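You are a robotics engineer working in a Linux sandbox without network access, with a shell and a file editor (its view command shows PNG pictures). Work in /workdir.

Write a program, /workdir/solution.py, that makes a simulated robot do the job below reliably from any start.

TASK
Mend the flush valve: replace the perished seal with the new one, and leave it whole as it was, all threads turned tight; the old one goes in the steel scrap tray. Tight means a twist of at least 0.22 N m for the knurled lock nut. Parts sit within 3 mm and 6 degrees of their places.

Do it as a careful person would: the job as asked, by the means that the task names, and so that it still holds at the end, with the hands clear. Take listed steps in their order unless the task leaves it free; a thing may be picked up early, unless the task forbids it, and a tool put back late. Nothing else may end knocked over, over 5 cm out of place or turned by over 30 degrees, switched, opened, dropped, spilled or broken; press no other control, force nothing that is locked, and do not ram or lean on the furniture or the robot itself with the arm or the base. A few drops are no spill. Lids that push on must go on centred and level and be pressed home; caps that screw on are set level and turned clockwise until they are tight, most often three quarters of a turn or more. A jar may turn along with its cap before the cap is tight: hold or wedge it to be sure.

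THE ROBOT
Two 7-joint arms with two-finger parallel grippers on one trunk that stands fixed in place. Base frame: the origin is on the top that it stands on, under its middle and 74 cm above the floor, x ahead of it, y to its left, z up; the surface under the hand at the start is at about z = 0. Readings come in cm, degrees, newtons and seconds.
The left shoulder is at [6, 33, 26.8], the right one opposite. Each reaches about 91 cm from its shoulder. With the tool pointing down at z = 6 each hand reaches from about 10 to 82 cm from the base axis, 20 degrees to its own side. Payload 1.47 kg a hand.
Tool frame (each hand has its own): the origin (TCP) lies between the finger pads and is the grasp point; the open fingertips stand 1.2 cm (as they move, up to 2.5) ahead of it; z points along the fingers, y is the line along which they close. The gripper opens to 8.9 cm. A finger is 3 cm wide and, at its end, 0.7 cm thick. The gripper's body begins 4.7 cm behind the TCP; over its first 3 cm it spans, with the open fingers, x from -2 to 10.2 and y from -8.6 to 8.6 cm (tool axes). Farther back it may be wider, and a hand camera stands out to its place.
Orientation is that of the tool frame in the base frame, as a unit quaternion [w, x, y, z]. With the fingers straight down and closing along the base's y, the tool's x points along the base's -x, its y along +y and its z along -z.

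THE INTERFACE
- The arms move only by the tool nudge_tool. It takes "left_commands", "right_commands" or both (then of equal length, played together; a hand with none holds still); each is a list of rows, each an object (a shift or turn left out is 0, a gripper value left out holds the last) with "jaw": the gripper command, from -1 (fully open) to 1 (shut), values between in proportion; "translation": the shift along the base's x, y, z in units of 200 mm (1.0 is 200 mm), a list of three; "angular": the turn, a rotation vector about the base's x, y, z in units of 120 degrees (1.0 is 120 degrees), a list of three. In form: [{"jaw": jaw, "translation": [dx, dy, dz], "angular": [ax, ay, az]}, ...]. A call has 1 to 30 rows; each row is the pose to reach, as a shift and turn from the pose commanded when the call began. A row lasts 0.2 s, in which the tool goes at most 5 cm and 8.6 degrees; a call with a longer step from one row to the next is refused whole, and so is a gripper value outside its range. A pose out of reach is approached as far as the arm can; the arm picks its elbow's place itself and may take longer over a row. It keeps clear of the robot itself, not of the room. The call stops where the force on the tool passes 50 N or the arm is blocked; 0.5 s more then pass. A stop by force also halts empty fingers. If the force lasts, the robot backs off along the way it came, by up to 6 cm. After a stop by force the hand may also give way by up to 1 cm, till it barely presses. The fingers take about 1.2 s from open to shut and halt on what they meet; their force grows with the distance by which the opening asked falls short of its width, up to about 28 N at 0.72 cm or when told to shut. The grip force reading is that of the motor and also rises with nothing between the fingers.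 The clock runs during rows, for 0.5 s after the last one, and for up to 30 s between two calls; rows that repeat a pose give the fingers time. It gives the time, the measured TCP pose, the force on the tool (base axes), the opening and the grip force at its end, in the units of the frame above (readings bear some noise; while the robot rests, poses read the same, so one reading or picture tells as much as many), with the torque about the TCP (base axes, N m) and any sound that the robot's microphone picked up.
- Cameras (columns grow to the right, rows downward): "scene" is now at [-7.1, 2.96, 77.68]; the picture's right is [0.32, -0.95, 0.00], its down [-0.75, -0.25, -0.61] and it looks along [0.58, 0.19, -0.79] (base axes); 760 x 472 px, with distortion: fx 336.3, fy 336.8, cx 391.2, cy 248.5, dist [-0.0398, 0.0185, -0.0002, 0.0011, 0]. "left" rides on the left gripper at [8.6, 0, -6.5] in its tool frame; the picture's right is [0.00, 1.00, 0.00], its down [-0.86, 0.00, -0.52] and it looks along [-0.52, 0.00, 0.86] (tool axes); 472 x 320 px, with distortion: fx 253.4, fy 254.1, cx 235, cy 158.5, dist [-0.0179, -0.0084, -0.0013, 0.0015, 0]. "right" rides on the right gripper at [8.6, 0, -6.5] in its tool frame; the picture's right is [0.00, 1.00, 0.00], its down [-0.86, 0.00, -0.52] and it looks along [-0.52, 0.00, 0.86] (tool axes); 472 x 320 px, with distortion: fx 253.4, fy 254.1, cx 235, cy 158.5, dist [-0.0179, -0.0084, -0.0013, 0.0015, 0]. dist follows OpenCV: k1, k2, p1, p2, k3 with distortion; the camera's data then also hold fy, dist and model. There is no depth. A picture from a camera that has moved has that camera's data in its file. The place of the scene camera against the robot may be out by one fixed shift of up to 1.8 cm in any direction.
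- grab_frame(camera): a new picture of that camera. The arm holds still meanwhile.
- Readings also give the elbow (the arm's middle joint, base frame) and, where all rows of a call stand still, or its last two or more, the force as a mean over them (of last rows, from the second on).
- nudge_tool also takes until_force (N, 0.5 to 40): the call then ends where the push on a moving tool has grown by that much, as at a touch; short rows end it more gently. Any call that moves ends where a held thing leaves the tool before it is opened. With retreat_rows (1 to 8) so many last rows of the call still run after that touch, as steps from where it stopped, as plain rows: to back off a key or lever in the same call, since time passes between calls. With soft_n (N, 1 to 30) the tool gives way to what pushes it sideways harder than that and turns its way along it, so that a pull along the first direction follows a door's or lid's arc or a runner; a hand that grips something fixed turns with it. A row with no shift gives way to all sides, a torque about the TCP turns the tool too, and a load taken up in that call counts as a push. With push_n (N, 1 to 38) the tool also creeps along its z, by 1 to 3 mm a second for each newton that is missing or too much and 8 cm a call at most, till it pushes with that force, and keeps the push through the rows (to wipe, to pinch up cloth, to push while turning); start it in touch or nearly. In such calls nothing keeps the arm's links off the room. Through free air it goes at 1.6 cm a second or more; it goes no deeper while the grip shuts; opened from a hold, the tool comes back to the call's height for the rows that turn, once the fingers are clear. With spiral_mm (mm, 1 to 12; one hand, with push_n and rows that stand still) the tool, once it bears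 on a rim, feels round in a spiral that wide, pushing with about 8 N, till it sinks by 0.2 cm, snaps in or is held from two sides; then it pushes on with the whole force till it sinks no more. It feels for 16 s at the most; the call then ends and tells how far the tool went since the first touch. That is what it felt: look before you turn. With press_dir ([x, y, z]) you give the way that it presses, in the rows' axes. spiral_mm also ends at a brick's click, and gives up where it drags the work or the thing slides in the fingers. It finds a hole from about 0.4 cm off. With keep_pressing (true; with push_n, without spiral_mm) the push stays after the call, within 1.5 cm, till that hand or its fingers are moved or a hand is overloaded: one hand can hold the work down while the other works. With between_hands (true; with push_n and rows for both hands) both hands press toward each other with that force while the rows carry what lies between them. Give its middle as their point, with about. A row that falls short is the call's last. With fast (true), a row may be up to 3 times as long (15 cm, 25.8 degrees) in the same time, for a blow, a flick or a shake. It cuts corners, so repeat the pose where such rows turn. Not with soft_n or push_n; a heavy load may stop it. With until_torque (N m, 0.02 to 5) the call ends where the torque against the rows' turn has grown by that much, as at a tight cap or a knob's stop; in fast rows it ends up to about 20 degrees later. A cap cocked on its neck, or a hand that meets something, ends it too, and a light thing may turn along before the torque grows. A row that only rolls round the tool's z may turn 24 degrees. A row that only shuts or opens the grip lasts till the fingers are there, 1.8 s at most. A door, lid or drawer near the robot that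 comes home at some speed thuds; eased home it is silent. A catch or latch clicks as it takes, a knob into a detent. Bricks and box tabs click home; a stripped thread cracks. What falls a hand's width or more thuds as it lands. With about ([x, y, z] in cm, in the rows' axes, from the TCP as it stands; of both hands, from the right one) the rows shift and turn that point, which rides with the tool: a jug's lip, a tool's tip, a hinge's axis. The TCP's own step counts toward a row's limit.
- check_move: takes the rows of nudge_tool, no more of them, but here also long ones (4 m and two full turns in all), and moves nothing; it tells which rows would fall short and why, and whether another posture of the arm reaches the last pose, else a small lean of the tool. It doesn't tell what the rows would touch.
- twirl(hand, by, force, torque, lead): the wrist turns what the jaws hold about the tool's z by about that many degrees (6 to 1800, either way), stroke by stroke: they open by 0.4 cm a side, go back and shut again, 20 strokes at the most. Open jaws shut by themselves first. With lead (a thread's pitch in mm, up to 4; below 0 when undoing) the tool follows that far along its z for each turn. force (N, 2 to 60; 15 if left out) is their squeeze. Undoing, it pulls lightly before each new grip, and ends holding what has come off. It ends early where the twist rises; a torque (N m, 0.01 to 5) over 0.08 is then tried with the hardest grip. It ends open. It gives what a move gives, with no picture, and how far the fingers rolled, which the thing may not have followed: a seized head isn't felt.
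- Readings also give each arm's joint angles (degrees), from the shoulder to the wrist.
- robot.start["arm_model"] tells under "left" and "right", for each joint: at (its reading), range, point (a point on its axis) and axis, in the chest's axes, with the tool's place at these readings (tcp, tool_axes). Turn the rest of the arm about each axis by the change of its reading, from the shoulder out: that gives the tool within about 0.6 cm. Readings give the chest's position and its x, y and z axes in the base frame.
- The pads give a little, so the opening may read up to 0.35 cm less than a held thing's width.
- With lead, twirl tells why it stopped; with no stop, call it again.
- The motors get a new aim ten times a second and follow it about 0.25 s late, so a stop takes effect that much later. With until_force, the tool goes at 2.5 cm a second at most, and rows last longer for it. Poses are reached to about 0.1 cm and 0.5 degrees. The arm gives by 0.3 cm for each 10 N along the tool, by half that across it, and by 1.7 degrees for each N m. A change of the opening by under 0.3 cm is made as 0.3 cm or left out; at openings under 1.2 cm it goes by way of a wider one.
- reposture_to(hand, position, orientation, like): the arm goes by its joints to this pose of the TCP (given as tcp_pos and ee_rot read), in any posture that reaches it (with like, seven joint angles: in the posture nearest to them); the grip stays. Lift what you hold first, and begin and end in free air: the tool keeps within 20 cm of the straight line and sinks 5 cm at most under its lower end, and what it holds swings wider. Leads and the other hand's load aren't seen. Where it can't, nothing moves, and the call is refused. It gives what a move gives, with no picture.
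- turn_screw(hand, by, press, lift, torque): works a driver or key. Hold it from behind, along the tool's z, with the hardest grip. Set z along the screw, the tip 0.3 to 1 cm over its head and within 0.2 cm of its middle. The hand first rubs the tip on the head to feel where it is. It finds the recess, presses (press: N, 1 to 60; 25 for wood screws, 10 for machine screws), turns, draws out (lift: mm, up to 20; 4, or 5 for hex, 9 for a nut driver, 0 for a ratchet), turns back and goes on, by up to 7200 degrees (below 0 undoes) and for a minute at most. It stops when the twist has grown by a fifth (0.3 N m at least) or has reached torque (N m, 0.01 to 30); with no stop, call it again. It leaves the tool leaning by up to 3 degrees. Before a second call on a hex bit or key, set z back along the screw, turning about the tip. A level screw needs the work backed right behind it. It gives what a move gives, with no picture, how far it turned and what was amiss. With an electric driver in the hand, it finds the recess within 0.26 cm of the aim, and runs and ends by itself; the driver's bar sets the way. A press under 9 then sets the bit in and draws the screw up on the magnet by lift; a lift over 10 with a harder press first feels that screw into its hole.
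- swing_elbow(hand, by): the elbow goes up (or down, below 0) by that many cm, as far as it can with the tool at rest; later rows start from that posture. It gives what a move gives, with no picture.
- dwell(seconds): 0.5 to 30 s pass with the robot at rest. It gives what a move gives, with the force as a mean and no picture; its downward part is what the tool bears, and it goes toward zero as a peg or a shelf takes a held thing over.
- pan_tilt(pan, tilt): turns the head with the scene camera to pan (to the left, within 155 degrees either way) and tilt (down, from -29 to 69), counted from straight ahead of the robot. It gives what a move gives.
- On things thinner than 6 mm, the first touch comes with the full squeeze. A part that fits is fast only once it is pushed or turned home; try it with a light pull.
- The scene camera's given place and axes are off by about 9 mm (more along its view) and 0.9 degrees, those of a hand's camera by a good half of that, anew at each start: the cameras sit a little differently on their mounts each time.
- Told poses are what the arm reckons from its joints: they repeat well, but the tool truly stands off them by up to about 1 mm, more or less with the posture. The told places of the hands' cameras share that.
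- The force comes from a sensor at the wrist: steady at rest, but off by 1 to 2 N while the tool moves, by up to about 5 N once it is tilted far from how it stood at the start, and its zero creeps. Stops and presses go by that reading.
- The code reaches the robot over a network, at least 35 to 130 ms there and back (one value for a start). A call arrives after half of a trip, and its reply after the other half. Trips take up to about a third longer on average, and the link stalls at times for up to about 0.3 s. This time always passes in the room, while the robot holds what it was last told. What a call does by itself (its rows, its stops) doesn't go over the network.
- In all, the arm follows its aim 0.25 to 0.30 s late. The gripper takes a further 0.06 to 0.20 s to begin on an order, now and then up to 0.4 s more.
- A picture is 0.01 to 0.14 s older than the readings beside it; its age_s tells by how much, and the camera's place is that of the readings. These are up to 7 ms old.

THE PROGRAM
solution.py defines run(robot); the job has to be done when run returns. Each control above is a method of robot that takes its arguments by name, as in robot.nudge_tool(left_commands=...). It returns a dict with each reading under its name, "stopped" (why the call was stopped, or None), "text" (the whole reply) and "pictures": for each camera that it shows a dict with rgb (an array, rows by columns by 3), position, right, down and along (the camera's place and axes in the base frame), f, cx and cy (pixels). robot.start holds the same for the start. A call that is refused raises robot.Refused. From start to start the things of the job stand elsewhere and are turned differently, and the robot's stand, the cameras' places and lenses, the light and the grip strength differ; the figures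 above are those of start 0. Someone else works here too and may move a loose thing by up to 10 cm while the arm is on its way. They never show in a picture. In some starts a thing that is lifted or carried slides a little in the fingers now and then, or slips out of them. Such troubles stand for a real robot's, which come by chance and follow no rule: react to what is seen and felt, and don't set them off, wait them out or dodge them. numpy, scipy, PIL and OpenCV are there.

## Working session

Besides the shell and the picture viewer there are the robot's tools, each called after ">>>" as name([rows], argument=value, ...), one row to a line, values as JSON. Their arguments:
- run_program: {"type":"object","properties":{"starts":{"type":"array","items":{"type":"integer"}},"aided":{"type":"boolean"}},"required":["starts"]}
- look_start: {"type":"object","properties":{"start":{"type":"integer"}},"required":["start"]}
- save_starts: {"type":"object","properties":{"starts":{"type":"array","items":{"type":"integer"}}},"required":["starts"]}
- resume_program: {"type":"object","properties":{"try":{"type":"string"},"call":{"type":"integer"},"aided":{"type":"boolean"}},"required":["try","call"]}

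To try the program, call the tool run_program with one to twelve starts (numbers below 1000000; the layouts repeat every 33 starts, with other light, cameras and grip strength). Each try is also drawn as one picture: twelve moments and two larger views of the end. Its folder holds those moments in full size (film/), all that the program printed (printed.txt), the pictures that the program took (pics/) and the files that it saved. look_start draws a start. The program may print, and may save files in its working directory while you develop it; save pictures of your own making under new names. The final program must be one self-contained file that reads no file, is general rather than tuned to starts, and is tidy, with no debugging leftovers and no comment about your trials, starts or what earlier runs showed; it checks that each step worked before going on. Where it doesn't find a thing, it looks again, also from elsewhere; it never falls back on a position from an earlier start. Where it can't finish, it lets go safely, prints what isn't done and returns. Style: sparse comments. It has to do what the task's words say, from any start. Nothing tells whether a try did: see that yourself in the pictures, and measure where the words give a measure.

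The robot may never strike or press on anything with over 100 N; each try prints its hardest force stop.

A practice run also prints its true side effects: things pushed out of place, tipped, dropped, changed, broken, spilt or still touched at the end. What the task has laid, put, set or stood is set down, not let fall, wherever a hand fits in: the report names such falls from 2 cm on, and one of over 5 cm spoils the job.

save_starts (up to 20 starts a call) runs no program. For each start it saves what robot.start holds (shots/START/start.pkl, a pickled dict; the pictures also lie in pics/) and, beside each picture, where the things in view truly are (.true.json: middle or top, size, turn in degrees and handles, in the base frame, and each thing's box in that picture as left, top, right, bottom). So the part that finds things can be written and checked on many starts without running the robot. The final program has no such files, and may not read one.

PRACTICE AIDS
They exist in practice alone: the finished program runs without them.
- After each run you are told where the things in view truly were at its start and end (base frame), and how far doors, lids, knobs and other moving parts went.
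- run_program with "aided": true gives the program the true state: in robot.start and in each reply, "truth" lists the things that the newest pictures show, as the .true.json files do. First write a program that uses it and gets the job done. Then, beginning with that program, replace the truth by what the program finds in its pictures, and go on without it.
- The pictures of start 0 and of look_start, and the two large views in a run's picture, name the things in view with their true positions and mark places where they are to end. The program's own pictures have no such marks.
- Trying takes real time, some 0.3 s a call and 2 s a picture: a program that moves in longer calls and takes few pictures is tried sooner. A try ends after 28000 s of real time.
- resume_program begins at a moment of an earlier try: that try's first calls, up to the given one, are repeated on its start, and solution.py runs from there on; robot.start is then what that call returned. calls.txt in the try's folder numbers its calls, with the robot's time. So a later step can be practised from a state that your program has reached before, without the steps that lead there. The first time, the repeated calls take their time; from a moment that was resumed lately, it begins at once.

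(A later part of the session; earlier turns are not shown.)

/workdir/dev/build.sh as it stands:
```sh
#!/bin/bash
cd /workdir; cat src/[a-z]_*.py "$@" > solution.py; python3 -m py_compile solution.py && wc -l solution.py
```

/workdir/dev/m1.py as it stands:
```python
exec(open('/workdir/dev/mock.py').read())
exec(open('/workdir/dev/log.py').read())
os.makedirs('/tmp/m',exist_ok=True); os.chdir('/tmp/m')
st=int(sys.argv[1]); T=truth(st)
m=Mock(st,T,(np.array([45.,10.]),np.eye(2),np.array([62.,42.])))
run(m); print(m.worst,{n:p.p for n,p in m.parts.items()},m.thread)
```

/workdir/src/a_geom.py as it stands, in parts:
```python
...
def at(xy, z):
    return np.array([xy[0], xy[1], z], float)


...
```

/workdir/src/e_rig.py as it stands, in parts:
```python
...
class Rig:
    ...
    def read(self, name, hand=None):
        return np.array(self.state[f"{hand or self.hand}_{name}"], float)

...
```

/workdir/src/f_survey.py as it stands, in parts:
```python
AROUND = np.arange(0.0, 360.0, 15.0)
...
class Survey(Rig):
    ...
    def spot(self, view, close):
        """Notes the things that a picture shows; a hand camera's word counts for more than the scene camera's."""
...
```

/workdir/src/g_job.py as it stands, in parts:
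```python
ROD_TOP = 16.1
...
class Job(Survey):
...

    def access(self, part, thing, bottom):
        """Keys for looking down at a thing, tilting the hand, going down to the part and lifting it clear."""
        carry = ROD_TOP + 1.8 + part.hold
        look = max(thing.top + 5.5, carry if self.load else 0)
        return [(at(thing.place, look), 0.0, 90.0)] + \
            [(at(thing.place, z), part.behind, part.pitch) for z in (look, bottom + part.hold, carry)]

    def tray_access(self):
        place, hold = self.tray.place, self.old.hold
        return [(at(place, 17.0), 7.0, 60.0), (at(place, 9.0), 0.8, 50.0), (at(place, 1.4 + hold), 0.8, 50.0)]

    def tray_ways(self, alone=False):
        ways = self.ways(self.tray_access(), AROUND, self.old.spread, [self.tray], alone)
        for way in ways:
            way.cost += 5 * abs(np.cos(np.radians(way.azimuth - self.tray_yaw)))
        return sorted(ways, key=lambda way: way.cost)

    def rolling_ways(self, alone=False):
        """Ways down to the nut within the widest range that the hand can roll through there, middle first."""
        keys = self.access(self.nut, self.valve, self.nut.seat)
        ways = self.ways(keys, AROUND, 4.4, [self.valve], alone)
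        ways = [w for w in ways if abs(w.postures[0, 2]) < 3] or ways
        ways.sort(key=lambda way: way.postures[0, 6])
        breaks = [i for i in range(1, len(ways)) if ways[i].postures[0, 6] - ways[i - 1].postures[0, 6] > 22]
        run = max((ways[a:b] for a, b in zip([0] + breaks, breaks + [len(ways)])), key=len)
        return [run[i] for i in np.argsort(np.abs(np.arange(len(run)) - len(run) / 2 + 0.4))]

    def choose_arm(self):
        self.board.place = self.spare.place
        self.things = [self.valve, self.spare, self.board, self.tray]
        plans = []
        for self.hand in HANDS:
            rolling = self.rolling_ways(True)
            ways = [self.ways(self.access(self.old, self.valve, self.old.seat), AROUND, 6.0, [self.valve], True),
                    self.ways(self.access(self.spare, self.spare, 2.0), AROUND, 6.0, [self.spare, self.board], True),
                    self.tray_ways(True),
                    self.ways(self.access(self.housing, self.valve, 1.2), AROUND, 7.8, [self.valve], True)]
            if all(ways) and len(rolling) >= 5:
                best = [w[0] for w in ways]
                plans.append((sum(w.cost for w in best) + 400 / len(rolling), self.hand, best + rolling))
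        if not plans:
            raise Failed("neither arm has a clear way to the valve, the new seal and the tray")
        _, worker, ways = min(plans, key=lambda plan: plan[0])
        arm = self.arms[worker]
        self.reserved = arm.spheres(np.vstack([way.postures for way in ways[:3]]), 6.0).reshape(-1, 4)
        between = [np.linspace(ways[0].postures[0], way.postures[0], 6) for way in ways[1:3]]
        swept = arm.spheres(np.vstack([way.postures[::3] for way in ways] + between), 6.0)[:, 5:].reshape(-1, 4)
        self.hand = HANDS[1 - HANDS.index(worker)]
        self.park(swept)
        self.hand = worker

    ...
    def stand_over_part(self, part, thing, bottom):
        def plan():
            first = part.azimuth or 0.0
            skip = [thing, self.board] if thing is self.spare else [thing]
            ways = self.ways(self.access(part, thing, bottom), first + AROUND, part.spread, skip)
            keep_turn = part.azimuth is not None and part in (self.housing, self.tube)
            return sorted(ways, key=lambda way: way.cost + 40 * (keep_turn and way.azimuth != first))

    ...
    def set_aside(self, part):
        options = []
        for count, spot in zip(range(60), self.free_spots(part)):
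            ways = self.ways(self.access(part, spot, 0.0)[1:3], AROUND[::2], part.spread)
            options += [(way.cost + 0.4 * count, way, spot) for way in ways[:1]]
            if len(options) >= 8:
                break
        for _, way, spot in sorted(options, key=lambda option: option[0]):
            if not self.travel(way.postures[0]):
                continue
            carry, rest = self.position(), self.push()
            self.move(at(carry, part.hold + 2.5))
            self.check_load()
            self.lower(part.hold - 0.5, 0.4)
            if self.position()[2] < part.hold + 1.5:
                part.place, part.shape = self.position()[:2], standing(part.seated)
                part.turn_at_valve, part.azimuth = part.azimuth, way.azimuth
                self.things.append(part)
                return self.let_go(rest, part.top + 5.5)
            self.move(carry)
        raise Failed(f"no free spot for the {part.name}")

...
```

```bash
cd /workdir; python3 - <<'E'
s=open('src/g_job.py').read()
old=s[s.index("    def access(self"):s.index("    def tray_access")]
new='''    def part_ways(self, part, thing, bottom, azimuths=AROUND, alone=False):
        """Ways to look down at a thing, tilt the hand, go down to the part's place and lift it clear."""
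        carry = ROD_TOP + 1.8 + part.hold
        low = max(thing.top + 5.5, carry if self.load else 0)
        skip = [thing, self.board] if thing is self.spare else [thing]
        for look, behind, pitch in ((low, 0.0, 90.0), (low + 2, 3.0, 72.0), (low + 10, 0.0, 90.0)):
            keys = [(at(thing.place, look), behind, pitch)]
            keys += [(at(thing.place, z), part.behind, part.pitch) for z in (look, bottom + part.hold, carry)]
            ways = self.ways(keys, azimuths, part.spread, skip, alone)
            if ways:
                break
        return ways

'''
s=s.replace(old,new)
s=s.replace('''        keys = self.access(self.nut, self.valve, self.nut.seat)
        ways = self.ways(keys, AROUND, 4.4, [self.valve], alone)
''','''        keys = [(at(self.valve.place, z), 0.0, 90.0) for z in (ROD_TOP + 5.5, self.nut.seat + self.nut.hold)]
        ways = self.ways(keys, AROUND, 4.4, [self.valve], alone)
''')
s=s.replace('''            ways = [self.ways(self.access(self.old, self.valve, self.old.seat), AROUND, 6.0, [self.valve], True),
                    self.ways(self.access(self.spare, self.spare, 2.0), AROUND, 6.0, [self.spare, self.board], True),
                    self.tray_ways(True),
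                    self.ways(self.access(self.housing, self.valve, 1.2), AROUND, 7.8, [self.valve], True)]
''','''            ways = [self.part_ways(self.old, self.valve, self.old.seat, alone=True),
                    self.part_ways(self.spare, self.spare, self.spare.bottom, alone=True),
                    self.tray_ways(True),
                    self.part_ways(self.housing, self.valve, self.housing.seat, alone=True)]
''')
s=s.replace('''            skip = [thing, self.board] if thing is self.spare else [thing]
            ways = self.ways(self.access(part, thing, bottom), first + AROUND, part.spread, skip)
''','''            ways = self.part_ways(part, thing, bottom, first + AROUND)
''')
s=s.replace('''            ways = self.ways(self.access(part, spot, 0.0)[1:3], AROUND[::2], part.spread)
''','''            keys = [(at(spot.place, z + part.hold), 0.0, 90.0) for z in (ROD_TOP + 1.8, 0.0)]
            ways = self.ways(keys, AROUND[::2], part.spread)
''')
s=s.replace("run = max((ways[a:b] for a, b in zip([0] + breaks, breaks + [len(ways)])), key=len)","run = max((ways[a:b] for a, b in zip([0] + breaks, breaks + [len(ways)])), key=len)")
open('src/g_job.py','w').write(s)
E
time python3 dev/m1.py 0; cat /tmp/m/log.txt | cut -c1-170 | grep -v 'spot' | sed -n '12,70p'
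```

```text
The seal is replaced and the lock nut is tight.
calls 202 sim 336.6 real 8
{'mast': (4.1, 10), 'other': (5.6, 5), 'table': (1.1, 82), 'box0': (7.5, 8), 'box1': (11.4, 8), 'edge': (7.0, 85)} {'old': array([79.01, 27.99,  0.4 ]), 'tube': array([48.2, 24.7,  3.7]), 'hous': array([48.2, 24.7,  1.2]), 'nut': array([48.2, 24.7, 14.4]), 'new': array([48.2, 24.7,  3.2])} -18.227580625448752
12 t=11.9 survey.look left
13 t=13.1 cpu=0.6 choose_arm.park.travel R p[52.32 -9.40 38.00] az-0 F[0.0 0.0 0.0] Mz0.000 w8.89 q[27 10 0 80 0 90 -153]
    * choose_arm left
14 t=14.6 measure_valve.enter.travel L p[-0.51 19.30 30.26] az10 F[0.0 0.0 0.0] Mz0.000 w8.89 q[93 -53 9 143 9 106 -72]
15 t=17.0 measure_valve.enter.travel L p[48.00 24.75 29.00] az165 F[0.0 0.0 0.0] Mz0.000 w8.89 q[11 -10 0 117 -0 73 -4]
16 t=17.1 measure_valve.locate.look left
    * locate ('valve', True, [48.22, 24.69])
17 t=18.2 measure_valve.stand_over.enter.travel L p[48.22 24.69 21.60] az165 F[0.0 0.0 0.0] Mz0.000 w8.89 q[11 -7 -0 126 -0 60 -4]
18 t=18.3 measure_valve.stand_over.locate.look left
    * locate ('valve', True, [48.22, 24.69])
19 t=20.5 measure_valve.roll L p[48.22 24.70 21.60] az-25 F[0.0 0.0 0.0] Mz0.000 w8.89
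20 t=20.6 measure_valve.look left
    * locate ('valve', True, [48.18, 24.71])
21 t=22.6 measure_valve.roll L p[48.22 24.69 21.60] az170 F[0.0 0.0 0.0] Mz0.000 w8.89
22 t=22.7 measure_valve.look left
    * locate ('valve', True, [48.22, 24.69])
23 t=24.9 measure_valve.roll L p[48.22 24.68 21.60] az0 F[0.0 0.0 0.0] Mz0.000 w8.89
24 t=25.0 measure_valve.look left
    * locate ('valve', True, [48.18, 24.71])
    * calibrate [48.19, 24.7] -> [48.2, 24.7] 0.303 [-0.0, -0.03, -0.03, 0.11, -0.0, -0.0]
    * measure_valve ([48.2, 24.7], [-0.0, -0.03, -0.03, 0.11, -0.0, -0.0])
25 t=25.8 cpu=0.3 unscrew.reach_nut.move L p[48.20 24.70 19.60] az0 F[0.0 0.0 0.0] Mz0.000 w5.30
26 t=27.4 unscrew.reach_nut.lower.move L p[48.19 24.71 17.10] az0 F[0.0 0.0 0.0] Mz0.000 w5.30
27 t=28.5 unscrew.reach_nut.grip L p[48.19 24.71 17.10] az0 F[0.0 0.0 0.0] Mz0.000 w3.30
28 t=31.3 unscrew.roll L p[48.17 24.71 17.10] az48 F[0.0 0.0 0.4] Mz0.000 w3.30
29 t=34.9 unscrew.roll L p[48.17 24.71 17.22] az-20 F[0.0 0.0 0.4] Mz0.000 w3.30
30 t=38.9 unscrew.wind_back.roll L p[48.20 24.70 17.25] az0 F[0.0 0.0 0.0] Mz0.000 w4.40
31 t=40.0 unscrew.wind_back.grip L p[48.20 24.70 17.25] az0 F[0.0 0.0 0.0] Mz0.000 w3.30
32 t=43.8 unscrew.roll L p[48.19 24.70 17.38] az-30 F[0.0 0.0 0.0] Mz0.000 w3.30
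33 t=47.6 unscrew.wind_back.roll L p[48.20 24.69 17.38] az0 F[0.0 0.0 0.0] Mz0.000 w4.40
34 t=48.7 unscrew.wind_back.grip L p[48.20 24.69 17.38] az0 F[0.0 0.0 0.0] Mz0.000 w3.30
35 t=52.5 unscrew.roll L p[48.19 24.69 17.52] az-30 F[0.0 0.0 0.0] Mz0.000 w3.30
36 t=56.3 unscrew.wind_back.roll L p[48.20 24.69 17.52] az0 F[0.0 0.0 0.0] Mz0.000 w4.40
37 t=57.5 unscrew.wind_back.grip L p[48.20 24.69 17.52] az0 F[0.0 0.0 0.0] Mz0.000 w3.30
38 t=61.3 unscrew.roll L p[48.20 24.69 17.66] az-30 F[0.0 0.0 0.0] Mz0.000 w3.30
39 t=65.0 unscrew.wind_back.roll L p[48.19 24.70 17.65] az0 F[0.0 0.0 0.0] Mz0.000 w4.40
40 t=66.2 unscrew.wind_back.grip L p[48.19 24.70 17.65] az0 F[0.0 0.0 0.0] Mz0.000 w3.30
41 t=70.0 unscrew.roll L p[48.19 24.70 17.79] az-30 F[0.0 0.0 0.0] Mz0.000 w3.30
42 t=70.8 unscrew.on_thread L p[48.19 24.70 17.94] az-30 F[0.0 0.0 -2.7] Mz0.000 w3.30
43 t=71.6 unscrew.on_thread L p[48.19 24.70 17.79] az-30 F[0.0 0.0 0.0] Mz0.000 w3.30
44 t=75.3 unscrew.wind_back.roll L p[48.19 24.69 17.79] az0 F[0.0 0.0 0.0] Mz0.000 w4.40
45 t=76.5 unscrew.wind_back.grip L p[48.19 24.69 17.79] az0 F[0.0 0.0 0.0] Mz0.000 w3.30
46 t=80.3 unscrew.roll L p[48.19 24.69 17.93] az-30 F[0.0 0.0 0.0] Mz0.000 w3.30
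47 t=81.1 unscrew.on_thread L p[48.19 24.69 18.08] az-30 F[0.0 0.0 -2.7] Mz0.000 w3.30
48 t=81.9 unscrew.on_thread L p[48.19 24.69 17.93] az-30 F[0.0 0.0 -0.0] Mz0.000 w3.30
49 t=85.6 unscrew.wind_back.roll L p[48.19 24.70 17.93] az0 F[0.0 0.0 0.0] Mz0.000 w4.40
50 t=86.8 unscrew.wind_back.grip L p[48.19 24.70 17.93] az0 F[0.0 0.0 0.0] Mz0.000 w3.30
51 t=90.6 unscrew.roll L p[48.19 24.70 18.07] az-30 F[0.0 0.0 0.0] Mz0.000 w3.30
52 t=91.4 unscrew.on_thread L p[48.19 24.70 18.22] az-30 F[0.0 0.0 0.0] Mz0.000 w3.30
53 t=92.2 unscrew.on_thread L p[48.19 24.70 18.37] az-30 F[0.0 0.0 0.0] Mz0.000 w3.30
54 t=93.0 unscrew.on_thread L p[48.19 24.70 18.52] az-30 F[0.0 0.0 0.0] Mz0.000 w3.30
55 t=93.8 unscrew.lift.move L p[48.19 24.70 20.60] az-30 F[0.0 0.0 0.0] Mz0.000 w3.30
56 t=95.1 set_aside.travel L p[52.50 40.50 20.60] az-30 F[0.0 0.0 0.0] Mz0.000 w3.30 q[-9 2 0 119 -0 60 141]
57 t=96.5 set_aside.move L p[52.50 40.50 5.20] az-30 F[0.0 0.0 0.0] Mz0.000 w3.30
58 t=98.7 set_aside.lower.move L p[52.50 40.50 2.48] az-30 F[0.0 0.0 4.2] Mz0.000 w3.30 >> force
59 t=100.5 set_aside.let_go L p[52.50 40.50 2.67] az-30 F[0.0 0.0 0.0] Mz0.000 w4.60
60 t=101.5 set_aside.let_go.move L p[52.50 40.50 7.10] az-30 F[0.0 0.0 0.0] Mz0.000 w4.60
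61 t=102.8 take.stand_over_part.stand_over.enter.travel L p[56.52 20.21 36.75] az-36 F[0.0 0.0 0.0] Mz0.000 w4.60 q[8 -11 6 114 2 52 155]
62 t=103.8 take.stand_over_part.stand_over.enter.travel L p[48.20 24.70 21.60] az-30 F[0.0 0.0 0.0] Mz0.000 w4.60 q[11 -7 0 126 -0 60 161]
real	0m8.446s
user	0m8.350s
sys	0m0.289s
```

```bash
cd /workdir; echo "UPTO='measure_valve'" > /tmp/opt.py; dev/build.sh dev/log.py /tmp/opt.py
```

```text
1465 solution.py
```

>>> run_program(starts=[0,17,1,27], aided=true)

```text
start 0: the program ran to its end; ended at 25 s after 20 calls; force stops 0; side effects: none; picture: runs/021_start0/film.png
truly, at the start (base frame, cm): flush valve base middle [48.2, 24.7, 8.1], turned 177.0 degrees; new seal middle [25.1, 28.5, 2.3], turned 179.0 degrees; overflow tube middle [48.2, 24.7, 8.2], turned 177.0 degrees; valve float middle [48.2, 24.7, 6.0], turned 177.0 degrees; valve housing middle [48.2, 24.7, 7.8], turned 177.0 degrees; knurled lock nut middle [48.2, 24.7, 15.2], turned 177.0 degrees; perished seal middle [48.2, 24.7, 3.5], turned 177.0 degrees; scrap top [78.9, 28.2, 0.4], turned 154.0 degrees; valve leaflet middle [53.8, -13.7, 13.3], turned 172.0 degrees; seal board middle [25.1, 28.5, 1.4], turned 179.0 degrees; small t-shirt middle [13.9, -12.8, 3.2], its own corners (two of the hem, then the upper outer ends) [[13.5, -4.9, 0.1], [14.3, -12.1, 0.1], [4.1, -17.7, 0.1], [21.6, -7.3, 0.1]], the middle of its top edge [11.7, -21.2, 0.5], 21% lying open
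truly, at the end (base frame, cm): flush valve base middle [48.2, 24.7, 8.1], turned 177.0 degrees; valve housing middle [48.2, 24.7, 7.8], turned 177.0 degrees; knurled lock nut middle [48.2, 24.7, 15.2], turned 177.0 degrees; perished seal middle [48.2, 24.7, 3.5], turned 177.0 degrees; scrap top [78.9, 28.2, 0.4], turned 154.0 degrees; valve leaflet middle [53.8, -13.7, 13.3], turned 172.0 degrees; steel scrap tray middle [78.9, 28.2, 1.4], turned 154.0 degrees; candle middle [40.0, -59.0, 29.8], turned 180.0 degrees
stopped after measure_valve
calls 20 sim 25.0 real 48

start 17: the program ran to its end; ended at 42 s after 30 calls; force stops 0; side effects: none; picture: runs/021_start17/film.png
truly, at the start (base frame, cm): flush valve base middle [3.6, -11.0, 8.1], turned 178.0 degrees; new seal middle [7.2, -50.4, 2.3], turned -62.0 degrees; valve housing middle [3.6, -11.0, 7.8], turned 178.0 degrees; knurled lock nut middle [3.6, -11.0, 15.2], turned 178.0 degrees; scrap top [1.3, 14.8, 0.4], turned -99.0 degrees; valve leaflet middle [44.7, -13.5, 13.3], turned -75.0 degrees; small t-shirt middle [42.8, -56.1, 3.2], its own corners (two of the hem, then the upper outer ends) [[34.9, -56.5, 0.1], [42.1, -55.7, 0.1], [47.7, -65.9, 0.1], [37.3, -48.4, 0.1]], the middle of its top edge [51.2, -58.3, 0.5], 21% lying open; purple towel middle [40.8, 22.3, 1.8], its own corners [[38.6, 29.0, 0.3], [31.6, 14.3, 0.3], [52.6, 12.5, 0.3], [40.6, 27.7, 4.8]], 32% lying open; seal board middle [7.2, -50.4, 1.4], turned -62.0 degrees
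truly, at the end (base frame, cm): flush valve base middle [3.6, -11.0, 8.1], turned 178.0 degrees; valve housing middle [3.6, -11.0, 7.8], turned 178.0 degrees; knurled lock nut middle [3.6, -11.0, 15.2], turned 178.0 degrees; perished seal middle [3.6, -11.0, 3.5], turned 178.0 degrees; scrap top [1.3, 14.8, 0.4], turned -99.0 degrees; steel scrap tray middle [1.3, 14.8, 1.4], turned -99.0 degrees; purple towel middle [40.8, 22.3, 1.8], its own corners [[38.6, 29.0, 0.3], [31.6, 14.3, 0.3], [52.6, 12.5, 0.3], [40.6, 27.7, 4.8]], 32% lying open; valve leaflet middle [44.7, -13.5, 13.3], turned -75.0 degrees; seal board middle [7.2, -50.4, 1.4], turned -62.0 degrees
stopped after measure_valve
calls 30 sim 41.9 real 75

start 1: the program ran to its end; ended at 42 s after 27 calls; force stops 0; side effects: none; picture: runs/021_start1/film.png
truly, at the start (base frame, cm): flush valve base middle [15.8, 16.5, 8.1], turned -160.0 degrees; new seal middle [13.7, -0.2, 2.3], turned -57.0 degrees; valve housing middle [15.8, 16.5, 7.8], turned -160.0 degrees; knurled lock nut middle [15.8, 16.5, 15.2], turned -160.0 degrees; valve leaflet middle [47.2, 22.9, 13.3], turned -75.0 degrees; small t-shirt middle [42.8, -16.1, 3.2], its own corners (two of the hem, then the upper outer ends) [[34.9, -16.5, 0.1], [42.1, -15.7, 0.1], [47.7, -25.9, 0.1], [37.3, -8.4, 0.1]], the middle of its top edge [51.2, -18.3, 0.5], 21% lying open; steel scrap tray middle [12.4, 56.1, 1.4], turned -59.0 degrees; purple towel middle [40.8, 62.3, 1.8], its own corners [[38.6, 69.0, 0.3], [31.6, 54.3, 0.3], [52.6, 52.5, 0.3], [40.6, 67.7, 4.8]], 32% lying open; seal board middle [13.7, -0.2, 1.4], turned -57.0 degrees
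truly, at the end (base frame, cm): flush valve base middle [15.8, 16.5, 8.1], turned -160.0 degrees; new seal middle [13.7, -0.2, 2.3], turned -57.0 degrees; valve housing middle [15.8, 16.5, 7.8], turned -160.0 degrees; knurled lock nut middle [15.8, 16.5, 15.2], turned -160.0 degrees; perished seal middle [15.8, 16.5, 3.5], turned -160.0 degrees; seal board middle [13.7, -0.2, 1.4], turned -57.0 degrees; valve leaflet middle [47.2, 22.9, 13.3], turned -75.0 degrees; potted plant middle [88.0, -5.0, 38.5], turned -90.0 degrees; small t-shirt middle [42.8, -16.1, 3.2], its own corners (two of the hem, then the upper outer ends) [[34.9, -16.5, 0.1], [42.1, -15.7, 0.1], [47.7, -25.9, 0.1], [37.3, -8.4, 0.1]], the middle of its top edge [51.2, -18.3, 0.5], 21% lying open
stopped after measure_valve
calls 27 sim 41.6 real 73

start 27: the program ran to its end; ended at 29 s after 20 calls; force stops 0; side effects: none; picture: runs/021_start27/film.png
truly, at the start (base frame, cm): flush valve base middle [1.6, 17.8, 8.1], turned -43.0 degrees; new seal middle [15.9, -18.4, 2.3], turned -61.0 degrees; valve housing middle [1.6, 17.8, 7.8], turned -43.0 degrees; knurled lock nut middle [1.6, 17.8, 15.2], turned -43.0 degrees; valve leaflet middle [44.2, 9.0, 13.3], turned -84.0 degrees; purple towel middle [40.8, 52.3, 1.8], its own corners [[38.6, 59.0, 0.3], [31.6, 44.3, 0.3], [52.6, 42.5, 0.3], [40.6, 57.7, 4.8]], 32% lying open; small t-shirt middle [42.8, -26.1, 3.2], its own corners (two of the hem, then the upper outer ends) [[34.9, -26.5, 0.1], [42.1, -25.7, 0.1], [47.7, -35.9, 0.1], [37.3, -18.4, 0.1]], the middle of its top edge [51.2, -28.3, 0.5], 21% lying open
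truly, at the end (base frame, cm): flush valve base middle [1.6, 17.8, 8.1], turned -43.0 degrees; new seal middle [15.9, -18.4, 2.3], turned -61.0 degrees; overflow tube middle [1.6, 17.8, 8.2], turned -43.0 degrees; valve float middle [1.6, 17.8, 6.0], turned -43.0 degrees; valve housing middle [1.6, 17.8, 7.8], turned -43.0 degrees; knurled lock nut middle [1.6, 17.8, 15.2], turned -43.0 degrees; perished seal middle [1.6, 17.8, 3.5], turned -43.0 degrees; scrap top [18.7, 45.5, 0.4], turned -53.0 degrees; valve leaflet middle [44.2, 9.0, 13.3], turned -84.0 degrees; seal board middle [15.9, -18.4, 1.4], turned -61.0 degrees
tion.py", line 1343, in run
    job.mend()
    ~~~~~~~~^^
  File "solution.py", line 1329, in mend
    self.measure_valve()
    ~~~~~~~~~~~~~~~~~~^^
  File "solution.py", line 1451, in stop
    inner(self, *a)
    ~~~~~^^^^^^^^^^
  File "solution.py", line 1424, in call
    r = inner(self, *a, **k)
  File "solution.py", line 1072, in measure_valve
    if not self.enter(self.ways(high, [way.azimuth for way in self.rolling_ways()[:4]], self.opening())):
                      ~~~~~~~~~^^^^^^^^^^^^^^^^^^^^^^^^^^^^^^^^^^^^^^^^^^^^^^^^^^^^^^^^^^^^^^^^^^^^^^^^
  File "solution.py", line 685, in ways
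    index, q = self.reach(steps[0][:3] - steps[0][3] * heading(azimuths), hand_axes(azimuths, steps[0][4]))
               ~~~~~~~~~~^^^^^^^^^^^^^^^^^^^^^^^^^^^^^^^^^^^^^^^^^^^^^^^^^^^^^^^^^^^^^^^^^^^^^^^^^^^^^^^^^^
  File "solution.py", line 673, in reach
    q, good = arm.solve(swung, np.tile(points, (3, 1)), np.tile(axes, (3, 1, 1)), 12)
              ~~~~~~~~~^^^^^^^^^^^^^^^^^^^^^^^^^^^^^^^^^^^^^^^^^^^^^^^^^^^^^^^^^^^^^^
  File "solution.py", line 135, in solve
    if k == rounds or (swivel is None and np.abs(error).max() < 1e-3):
                                          ~~~~~~~~~~~~~~~~~^^
    return umr_maximum(a, axis, None, out, keepdims, initial, where)
ValueError: zero-size array to reduction operation maximum which has no identity

calls 20 sim 28.7 real 53
```

```bash
cd /workdir; for s in 0 17 1 27; do echo == $s; grep -v 'TRUE' runs/021_start$s/log.txt | cut -c1-175 | awk '/spot/{if($0==p)next; p=$0} {print}' | grep -v '\.look ' | head -48; done
```

```text
== 0
1 t=0.9 survey.raise_hands.move L p[33.92 31.44 36.01] az-0 F[0.2 0.0 -0.1] Mz0.000 w8.89
2 t=3.0 survey
4 t=5.5 survey
6 t=7.9 survey
    * spot [('valve', 0.94, [47.25, 22.75]), ('new s', 0.88, [24.25, 26.75]), ('scrap', 1.02, [76.75, 26.25])]
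    * spot [('valve', 1.93, [46.75, 24.25]), ('new s', 0.88, [24.25, 26.75]), ('scrap', 1.02, [76.75, 26.25])]
    * spot [('valve', 1.93, [46.75, 24.25]), ('new s', 1.93, [25.25, 28.25]), ('scrap', 2.04, [78.25, 27.75])]
8 t=11.1 cpu=1.7 survey.travel L p[12.19 9.80 37.98] az0 F[-0.3 0.1 -0.1] Mz0.000 w8.89 q[64 -41 0 126 11 100 -115]
10 t=14.3 cpu=0.9 choose_arm.park.travel R p[57.27 -24.75 37.98] az-60 F[0.2 0.2 0.1] Mz0.000 w8.89 q[9 10 0 80 0 90 -111]
    * choose_arm left
11 t=17.0 stop.measure_valve.enter.travel L p[46.80 24.30 28.94] az150 F[-0.2 -0.1 0.0] Mz0.000 w8.89 q[13 -12 -1 120 -0 72 -18]
    * locate ('valve', True, [48.55, 24.87])
13 t=18.2 stop.measure_valve.stand_over.enter.travel L p[48.54 24.91 21.55] az165 F[0.0 -0.1 -0.1] Mz-0.010 w8.89 q[12 -6 -1 126 0 60 -4]
    * locate ('valve', True, [48.49, 24.97])
15 t=20.5 stop.measure_valve.roll L p[48.53 24.87 21.57] az-25 F[-0.3 0.0 -0.3] Mz-0.010 w8.89
    * locate ('valve', True, [47.99, 24.57])
17 t=22.6 stop.measure_valve.roll L p[48.54 24.86 21.57] az170 F[-0.1 -0.1 -0.1] Mz0.000 w8.89
    * locate ('valve', True, [48.49, 24.93])
19 t=25.0 stop.measure_valve.roll L p[48.52 24.85 21.60] az-0 F[0.0 0.0 -0.3] Mz0.000 w8.89
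    * locate ('valve', True, [48.11, 24.49])
    * calibrate [48.2, 24.66] -> [48.26, 24.72] 0.423 [0.22, 0.06, -0.26, 0.41, -0.09, 0.0]
    * measure_valve ([48.26, 24.72], [0.22, 0.06, -0.26, 0.41, -0.09, 0.0])
== 17
1 t=1.2 survey.raise_hands.move L p[38.85 -4.49 35.97] az-0 F[0.0 -0.6 -0.2] Mz0.000 w8.87
2 t=2.2 survey.raise_hands.move R p[40.29 -49.93 35.97] az-0 F[0.4 -0.2 -0.2] Mz-0.010 w8.87
3 t=4.4 survey
5 t=6.8 survey
7 t=9.3 survey
    * spot [('valve', 0.98, [5.0, -11.75]), ('new s', 0.0, None), ('scrap', 1.04, [3.0, 13.75])]
    * spot [('valve', 0.98, [5.0, -11.75]), ('new s', 0.55, [49.5, -52.25]), ('scrap', 1.04, [3.0, 13.75])]
    * spot [('valve', 0.98, [5.0, -11.75]), ('new s', 0.96, [7.0, -52.25]), ('scrap', 1.04, [3.0, 13.75])]
9 t=13.2 cpu=1.6 survey.travel L p[13.51 -4.31 37.96] az-0 F[0.3 -0.6 0.4] Mz-0.010 w8.87 q[70 -15 1 108 12 91 -109]
    * spot [('valve', 2.0, [4.0, -10.75]), ('new s', 0.96, [7.0, -52.25]), ('scrap', 1.99, [1.67, 15.58])]
11 t=15.7 survey.travel R p[12.33 -56.16 37.99] az-0 F[-0.4 0.5 0.2] Mz0.010 w8.87 q[-64 -41 0 126 -11 100 115]
    * spot [('valve', 2.0, [4.0, -10.75]), ('new s', 1.85, [7.5, -49.75]), ('scrap', 1.99, [1.67, 15.58])]
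13 t=17.3 survey.travel R p[-1.40 -70.27 37.97] az0 F[0.1 -0.1 0.0] Mz0.000 w8.87 q[-91 -19 -2 112 -12 87 88]
    * spot [('valve', 2.0, [4.0, -10.75]), ('new s', 1.87, [7.0, -50.75]), ('scrap', 1.99, [1.67, 15.58])]
15 t=19.9 survey.travel L p[-0.22 9.79 37.96] az-0 F[-0.5 -0.8 0.3] Mz-0.030 w8.87 q[91 -46 1 130 12 96 -87]
17 t=23.2 survey.travel L p[13.45 -4.24 38.02] az-60 F[-0.3 -0.3 -0.2] Mz-0.020 w8.87 q[77 -8 -0 99 3 100 -163]
19 t=26.6 cpu=0.6 choose_arm.park.travel L p[43.23 40.45 38.03] az60 F[0.1 -0.3 0.6] Mz0.000 w8.87 q[-12 -18 1 111 0 88 -131]
    * choose_arm right
20 t=30.1 stop.measure_valve.enter.travel R p[35.47 -35.12 34.52] az98 F[0.5 0.2 0.2] Mz0.000 w8.87 q[1 -36 -1 130 -6 86 84]
21 t=32.8 stop.measure_valve.enter.travel R p[3.96 -10.80 28.96] az-165 F[0.5 0.5 0.0] Mz0.000 w8.87 q[91 -53 3 147 2 85 78]
    * locate ('valve', True, [3.5, -11.59])
23 t=34.1 stop.measure_valve.stand_over.enter.travel R p[3.53 -11.61 21.58] az-165 F[0.2 -0.1 0.7] Mz0.010 w8.87 q[93 -55 3 160 2 75 79]
    * locate ('valve', True, [3.42, -11.57])
25 t=37.0 stop.measure_valve.roll R p[3.52 -11.64 21.59] az65 F[0.4 0.3 0.2] Mz0.000 w8.87
    * locate ('valve', True, [3.24, -10.45])
27 t=39.4 stop.measure_valve.roll R p[3.48 -11.66 21.58] az-105 F[0.6 0.1 0.3] Mz0.000 w8.87
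    * locate ('valve', True, [4.08, -11.45])
29 t=41.9 stop.measure_valve.roll R p[3.48 -11.66 21.58] az85 F[0.3 0.4 0.4] Mz0.010 w8.87
    * locate ('valve', True, [3.1, -10.61])
    * calibrate [3.47, -10.84] -> [3.62, -10.99] 0.439 [-0.52, -0.36, 0.18, 0.09, 0.1, -0.0]
    * measure_valve ([3.62, -10.99], [-0.52, -0.36, 0.18, 0.09, 0.1, -0.0])
== 1
1 t=1.4 survey.raise_hands.move L p[28.20 40.13 35.97] az-0 F[-0.5 0.3 0.0] Mz-0.010 w8.89
2 t=2.4 survey.raise_hands.move R p[38.74 5.77 35.96] az-0 F[-0.1 -0.1 -0.3] Mz0.000 w8.89
3 t=4.4 survey
5 t=6.9 survey
7 t=9.4 survey
    * spot [('valve', 0.93, [14.78, 16.29]), ('new s', 0.87, [12.78, -0.21]), ('scrap', 0.75, [16.11, 16.62])]
    * spot [('valve', 0.93, [14.78, 16.29]), ('new s', 1.02, [12.28, 0.29]), ('scrap', 0.75, [16.11, 16.62])]
9 t=13.7 cpu=2.1 survey.travel R p[13.51 4.31 37.98] az0 F[-0.1 -0.2 0.0] Mz0.000 w8.89 q[70 -15 1 108 12 91 -109]
    * spot [('valve', 1.96, [15.78, 15.79]), ('new s', 1.89, [13.78, -0.71]), ('scrap', 0.79, [17.28, 17.29])]
11 t=16.7 cpu=0.3 survey.travel L p[29.19 39.20 38.00] az-120 F[0.0 0.2 -0.8] Mz0.000 w8.89 q[-5 -52 0 134 -10 91 54]
    * spot [('valve', 1.96, [15.78, 15.79]), ('new s', 2.02, [13.78, -0.21]), ('scrap', 2.04, [12.78, 55.79])]
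13 t=19.8 survey.travel R p[13.37 4.30 38.00] az60 F[0.0 -0.1 0.0] Mz0.010 w8.89 q[76 -8 1 99 3 100 -163]
15 t=26.8 survey.travel R p[13.40 4.26 37.96] az120 F[-0.1 0.0 -0.2] Mz0.000 w8.89 q[79 -10 4 102 -6 98 142]
17 t=30.6 cpu=0.6 choose_arm.park.travel R p[57.33 -24.73 38.02] az60 F[-0.1 0.1 0.1] Mz0.000 w8.89 q[10 10 -1 80 0 90 129]
    * choose_arm left
18 t=32.7 stop.measure_valve.enter.travel L p[15.72 15.80 28.97] az150 F[-0.1 0.7 0.0] Mz0.000 w8.89 q[58 -59 1 150 1 89 29]
    * locate ('valve', True, [15.96, 16.27])
20 t=34.3 stop.measure_valve.stand_over.enter.travel L p[15.91 16.28 21.54] az120 F[-0.7 0.1 0.1] Mz0.000 w8.89 q[58 -62 1 163 1 79 -2]
    * locate ('valve', True, [15.78, 16.41])
22 t=36.7 stop.measure_valve.roll L p[15.96 16.27 21.61] az-70 F[-0.2 -0.3 0.3] Mz0.000 w8.89
    * locate ('valve', True, [15.94, 16.73])
24 t=39.2 stop.measure_valve.roll L p[15.99 16.28 21.60] az120 F[-0.3 -0.1 -0.1] Mz0.000 w8.89
    * locate ('valve', True, [15.74, 16.43])
26 t=41.6 stop.measure_valve.roll L p[15.95 16.21 21.56] az-70 F[-0.2 0.2 -0.1] Mz0.000 w8.89
    * locate ('valve', True, [15.96, 16.67])
    * calibrate [15.88, 16.61] -> [15.84, 16.55] 0.41 [-0.07, 0.04, 0.01, 0.19, 0.23, 0.16]
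    * measure_valve ([15.84, 16.55], [-0.07, 0.04, 0.01, 0.19, 0.23, 0.16])
== 27
1 t=1.1 survey.raise_hands.move L p[39.90 43.04 35.96] az0 F[-0.2 -0.2 0.0] Mz-0.010 w8.88
2 t=2.3 survey.raise_hands.move R p[45.65 7.50 35.94] az-0 F[0.1 -0.3 -0.2] Mz0.000 w8.88
3 t=4.5 survey
5 t=7.0 survey
7 t=9.8 survey
    * spot [('valve', 0.99, [2.75, 19.37]), ('new s', 0.99, [16.75, -16.63]), ('scrap', 0.65, [6.25, -29.13])]
9 t=12.9 cpu=1.4 survey.travel R p[13.30 4.26 38.01] az0 F[0.0 -0.2 0.0] Mz0.000 w8.88 q[70 -16 2 108 11 91 -109]
    * spot [('valve', 1.97, [1.75, 17.87]), ('new s', 1.89, [16.25, -18.63]), ('scrap', 0.79, [0.25, 19.37])]
11 t=15.4 cpu=0.4 survey.travel R p[43.28 -25.61 38.00] az-60 F[0.0 0.3 -0.1] Mz0.000 w8.88 q[5 -14 -1 107 11 93 -116]
13 t=18.2 cpu=0.3 survey.travel L p[12.27 56.22 37.97] az-0 F[-0.2 -0.3 0.0] Mz-0.010 w8.88 q[-63 -41 0 126 -11 100 115]
    * spot [('valve', 1.97, [1.75, 17.87]), ('new s', 1.89, [16.25, -18.63]), ('scrap', 2.01, [18.75, 44.87])]
15 t=21.1 cpu=0.3 survey.travel R p[-0.19 -9.86 37.94] az-0 F[0.1 0.0 0.2] Mz-0.010 w8.88 q[91 -47 1 131 12 96 -87]
17 t=22.8 survey.travel L p[-0.15 56.15 38.04] az-0 F[-0.5 -0.2 0.4] Mz0.000 w8.88 q[-91 -47 -1 130 -12 96 87]
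19 t=25.9 cpu=0.8 choose_arm.park.travel L p[31.47 50.06 38.81] az-90 F[-0.2 0.1 0.2] Mz0.000 w8.88 q[-29 -32 0 120 -6 92 60]
20 t=28.7 choose_arm.park.travel L p[37.65 11.93 38.02] az180 F[-0.3 -0.2 0.1] Mz0.010 w8.88 q[34 -18 -0 110 -0 88 34]
    * choose_arm right
Traceback (most recent call last):
  File "solution.py", line 1456, in run
    real_run(log)
    ~~~~~~~~^^^^^
  File "solution.py", line 1343, in run
    job.mend()
    ~~~~~~~~^^
  File "solution.py", line 1329, in mend
    self.measure_valve()
    ~~~~~~~~~~~~~~~~~~^^
  File "solution.py", line 1451, in stop
    inner(self, *a)
    ~~~~~^^^^^^^^^^
  File "solution.py", line 1424, in call
    r = inner(self, *a, **k)
  File "solution.py", line 1072, in measure_valve
    if not self.enter(self.ways(high, [way.azimuth for way in self.rolling_ways()[:4]], self.opening())):
                      ~~~~~~~~~^^^^^^^^^^^^^^^^^^^^^^^^^^^^^^^^^^^^^^^^^^^^^^^^^^^^^^^^^^^^^^^^^^^^^^^^
  File "solution.py", line 685, in ways
    index, q = self.reach(steps[0][:3] - steps[0][3] * heading(azimuths), hand_axes(azimuths, steps[0][4]))
               ~~~~~~~~~~^^^^^^^^^^^^^^^^^^^^^^^^^^^^^^^^^^^^^^^^^^^^^^^^^^^^^^^^^^^^^^^^^^^^^^^^^^^^^^^^^^
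  File "solution.py", line 673, in reach
    q, good = arm.solve(swung, np.tile(points, (3, 1)), np.tile(axes, (3, 1, 1)), 12)
              ~~~~~~~~~^^^^^^^^^^^^^^^^^^^^^^^^^^^^^^^^^^^^^^^^^^^^^^^^^^^^^^^^^^^^^^
  File "solution.py", line 135, in solve
    if k == rounds or (swivel is None and np.abs(error).max() < 1e-3):
                                          ~~~~~~~~~~~~~~~~~^^
ValueError: zero-size array to reduction operation maximum which has no identity
```

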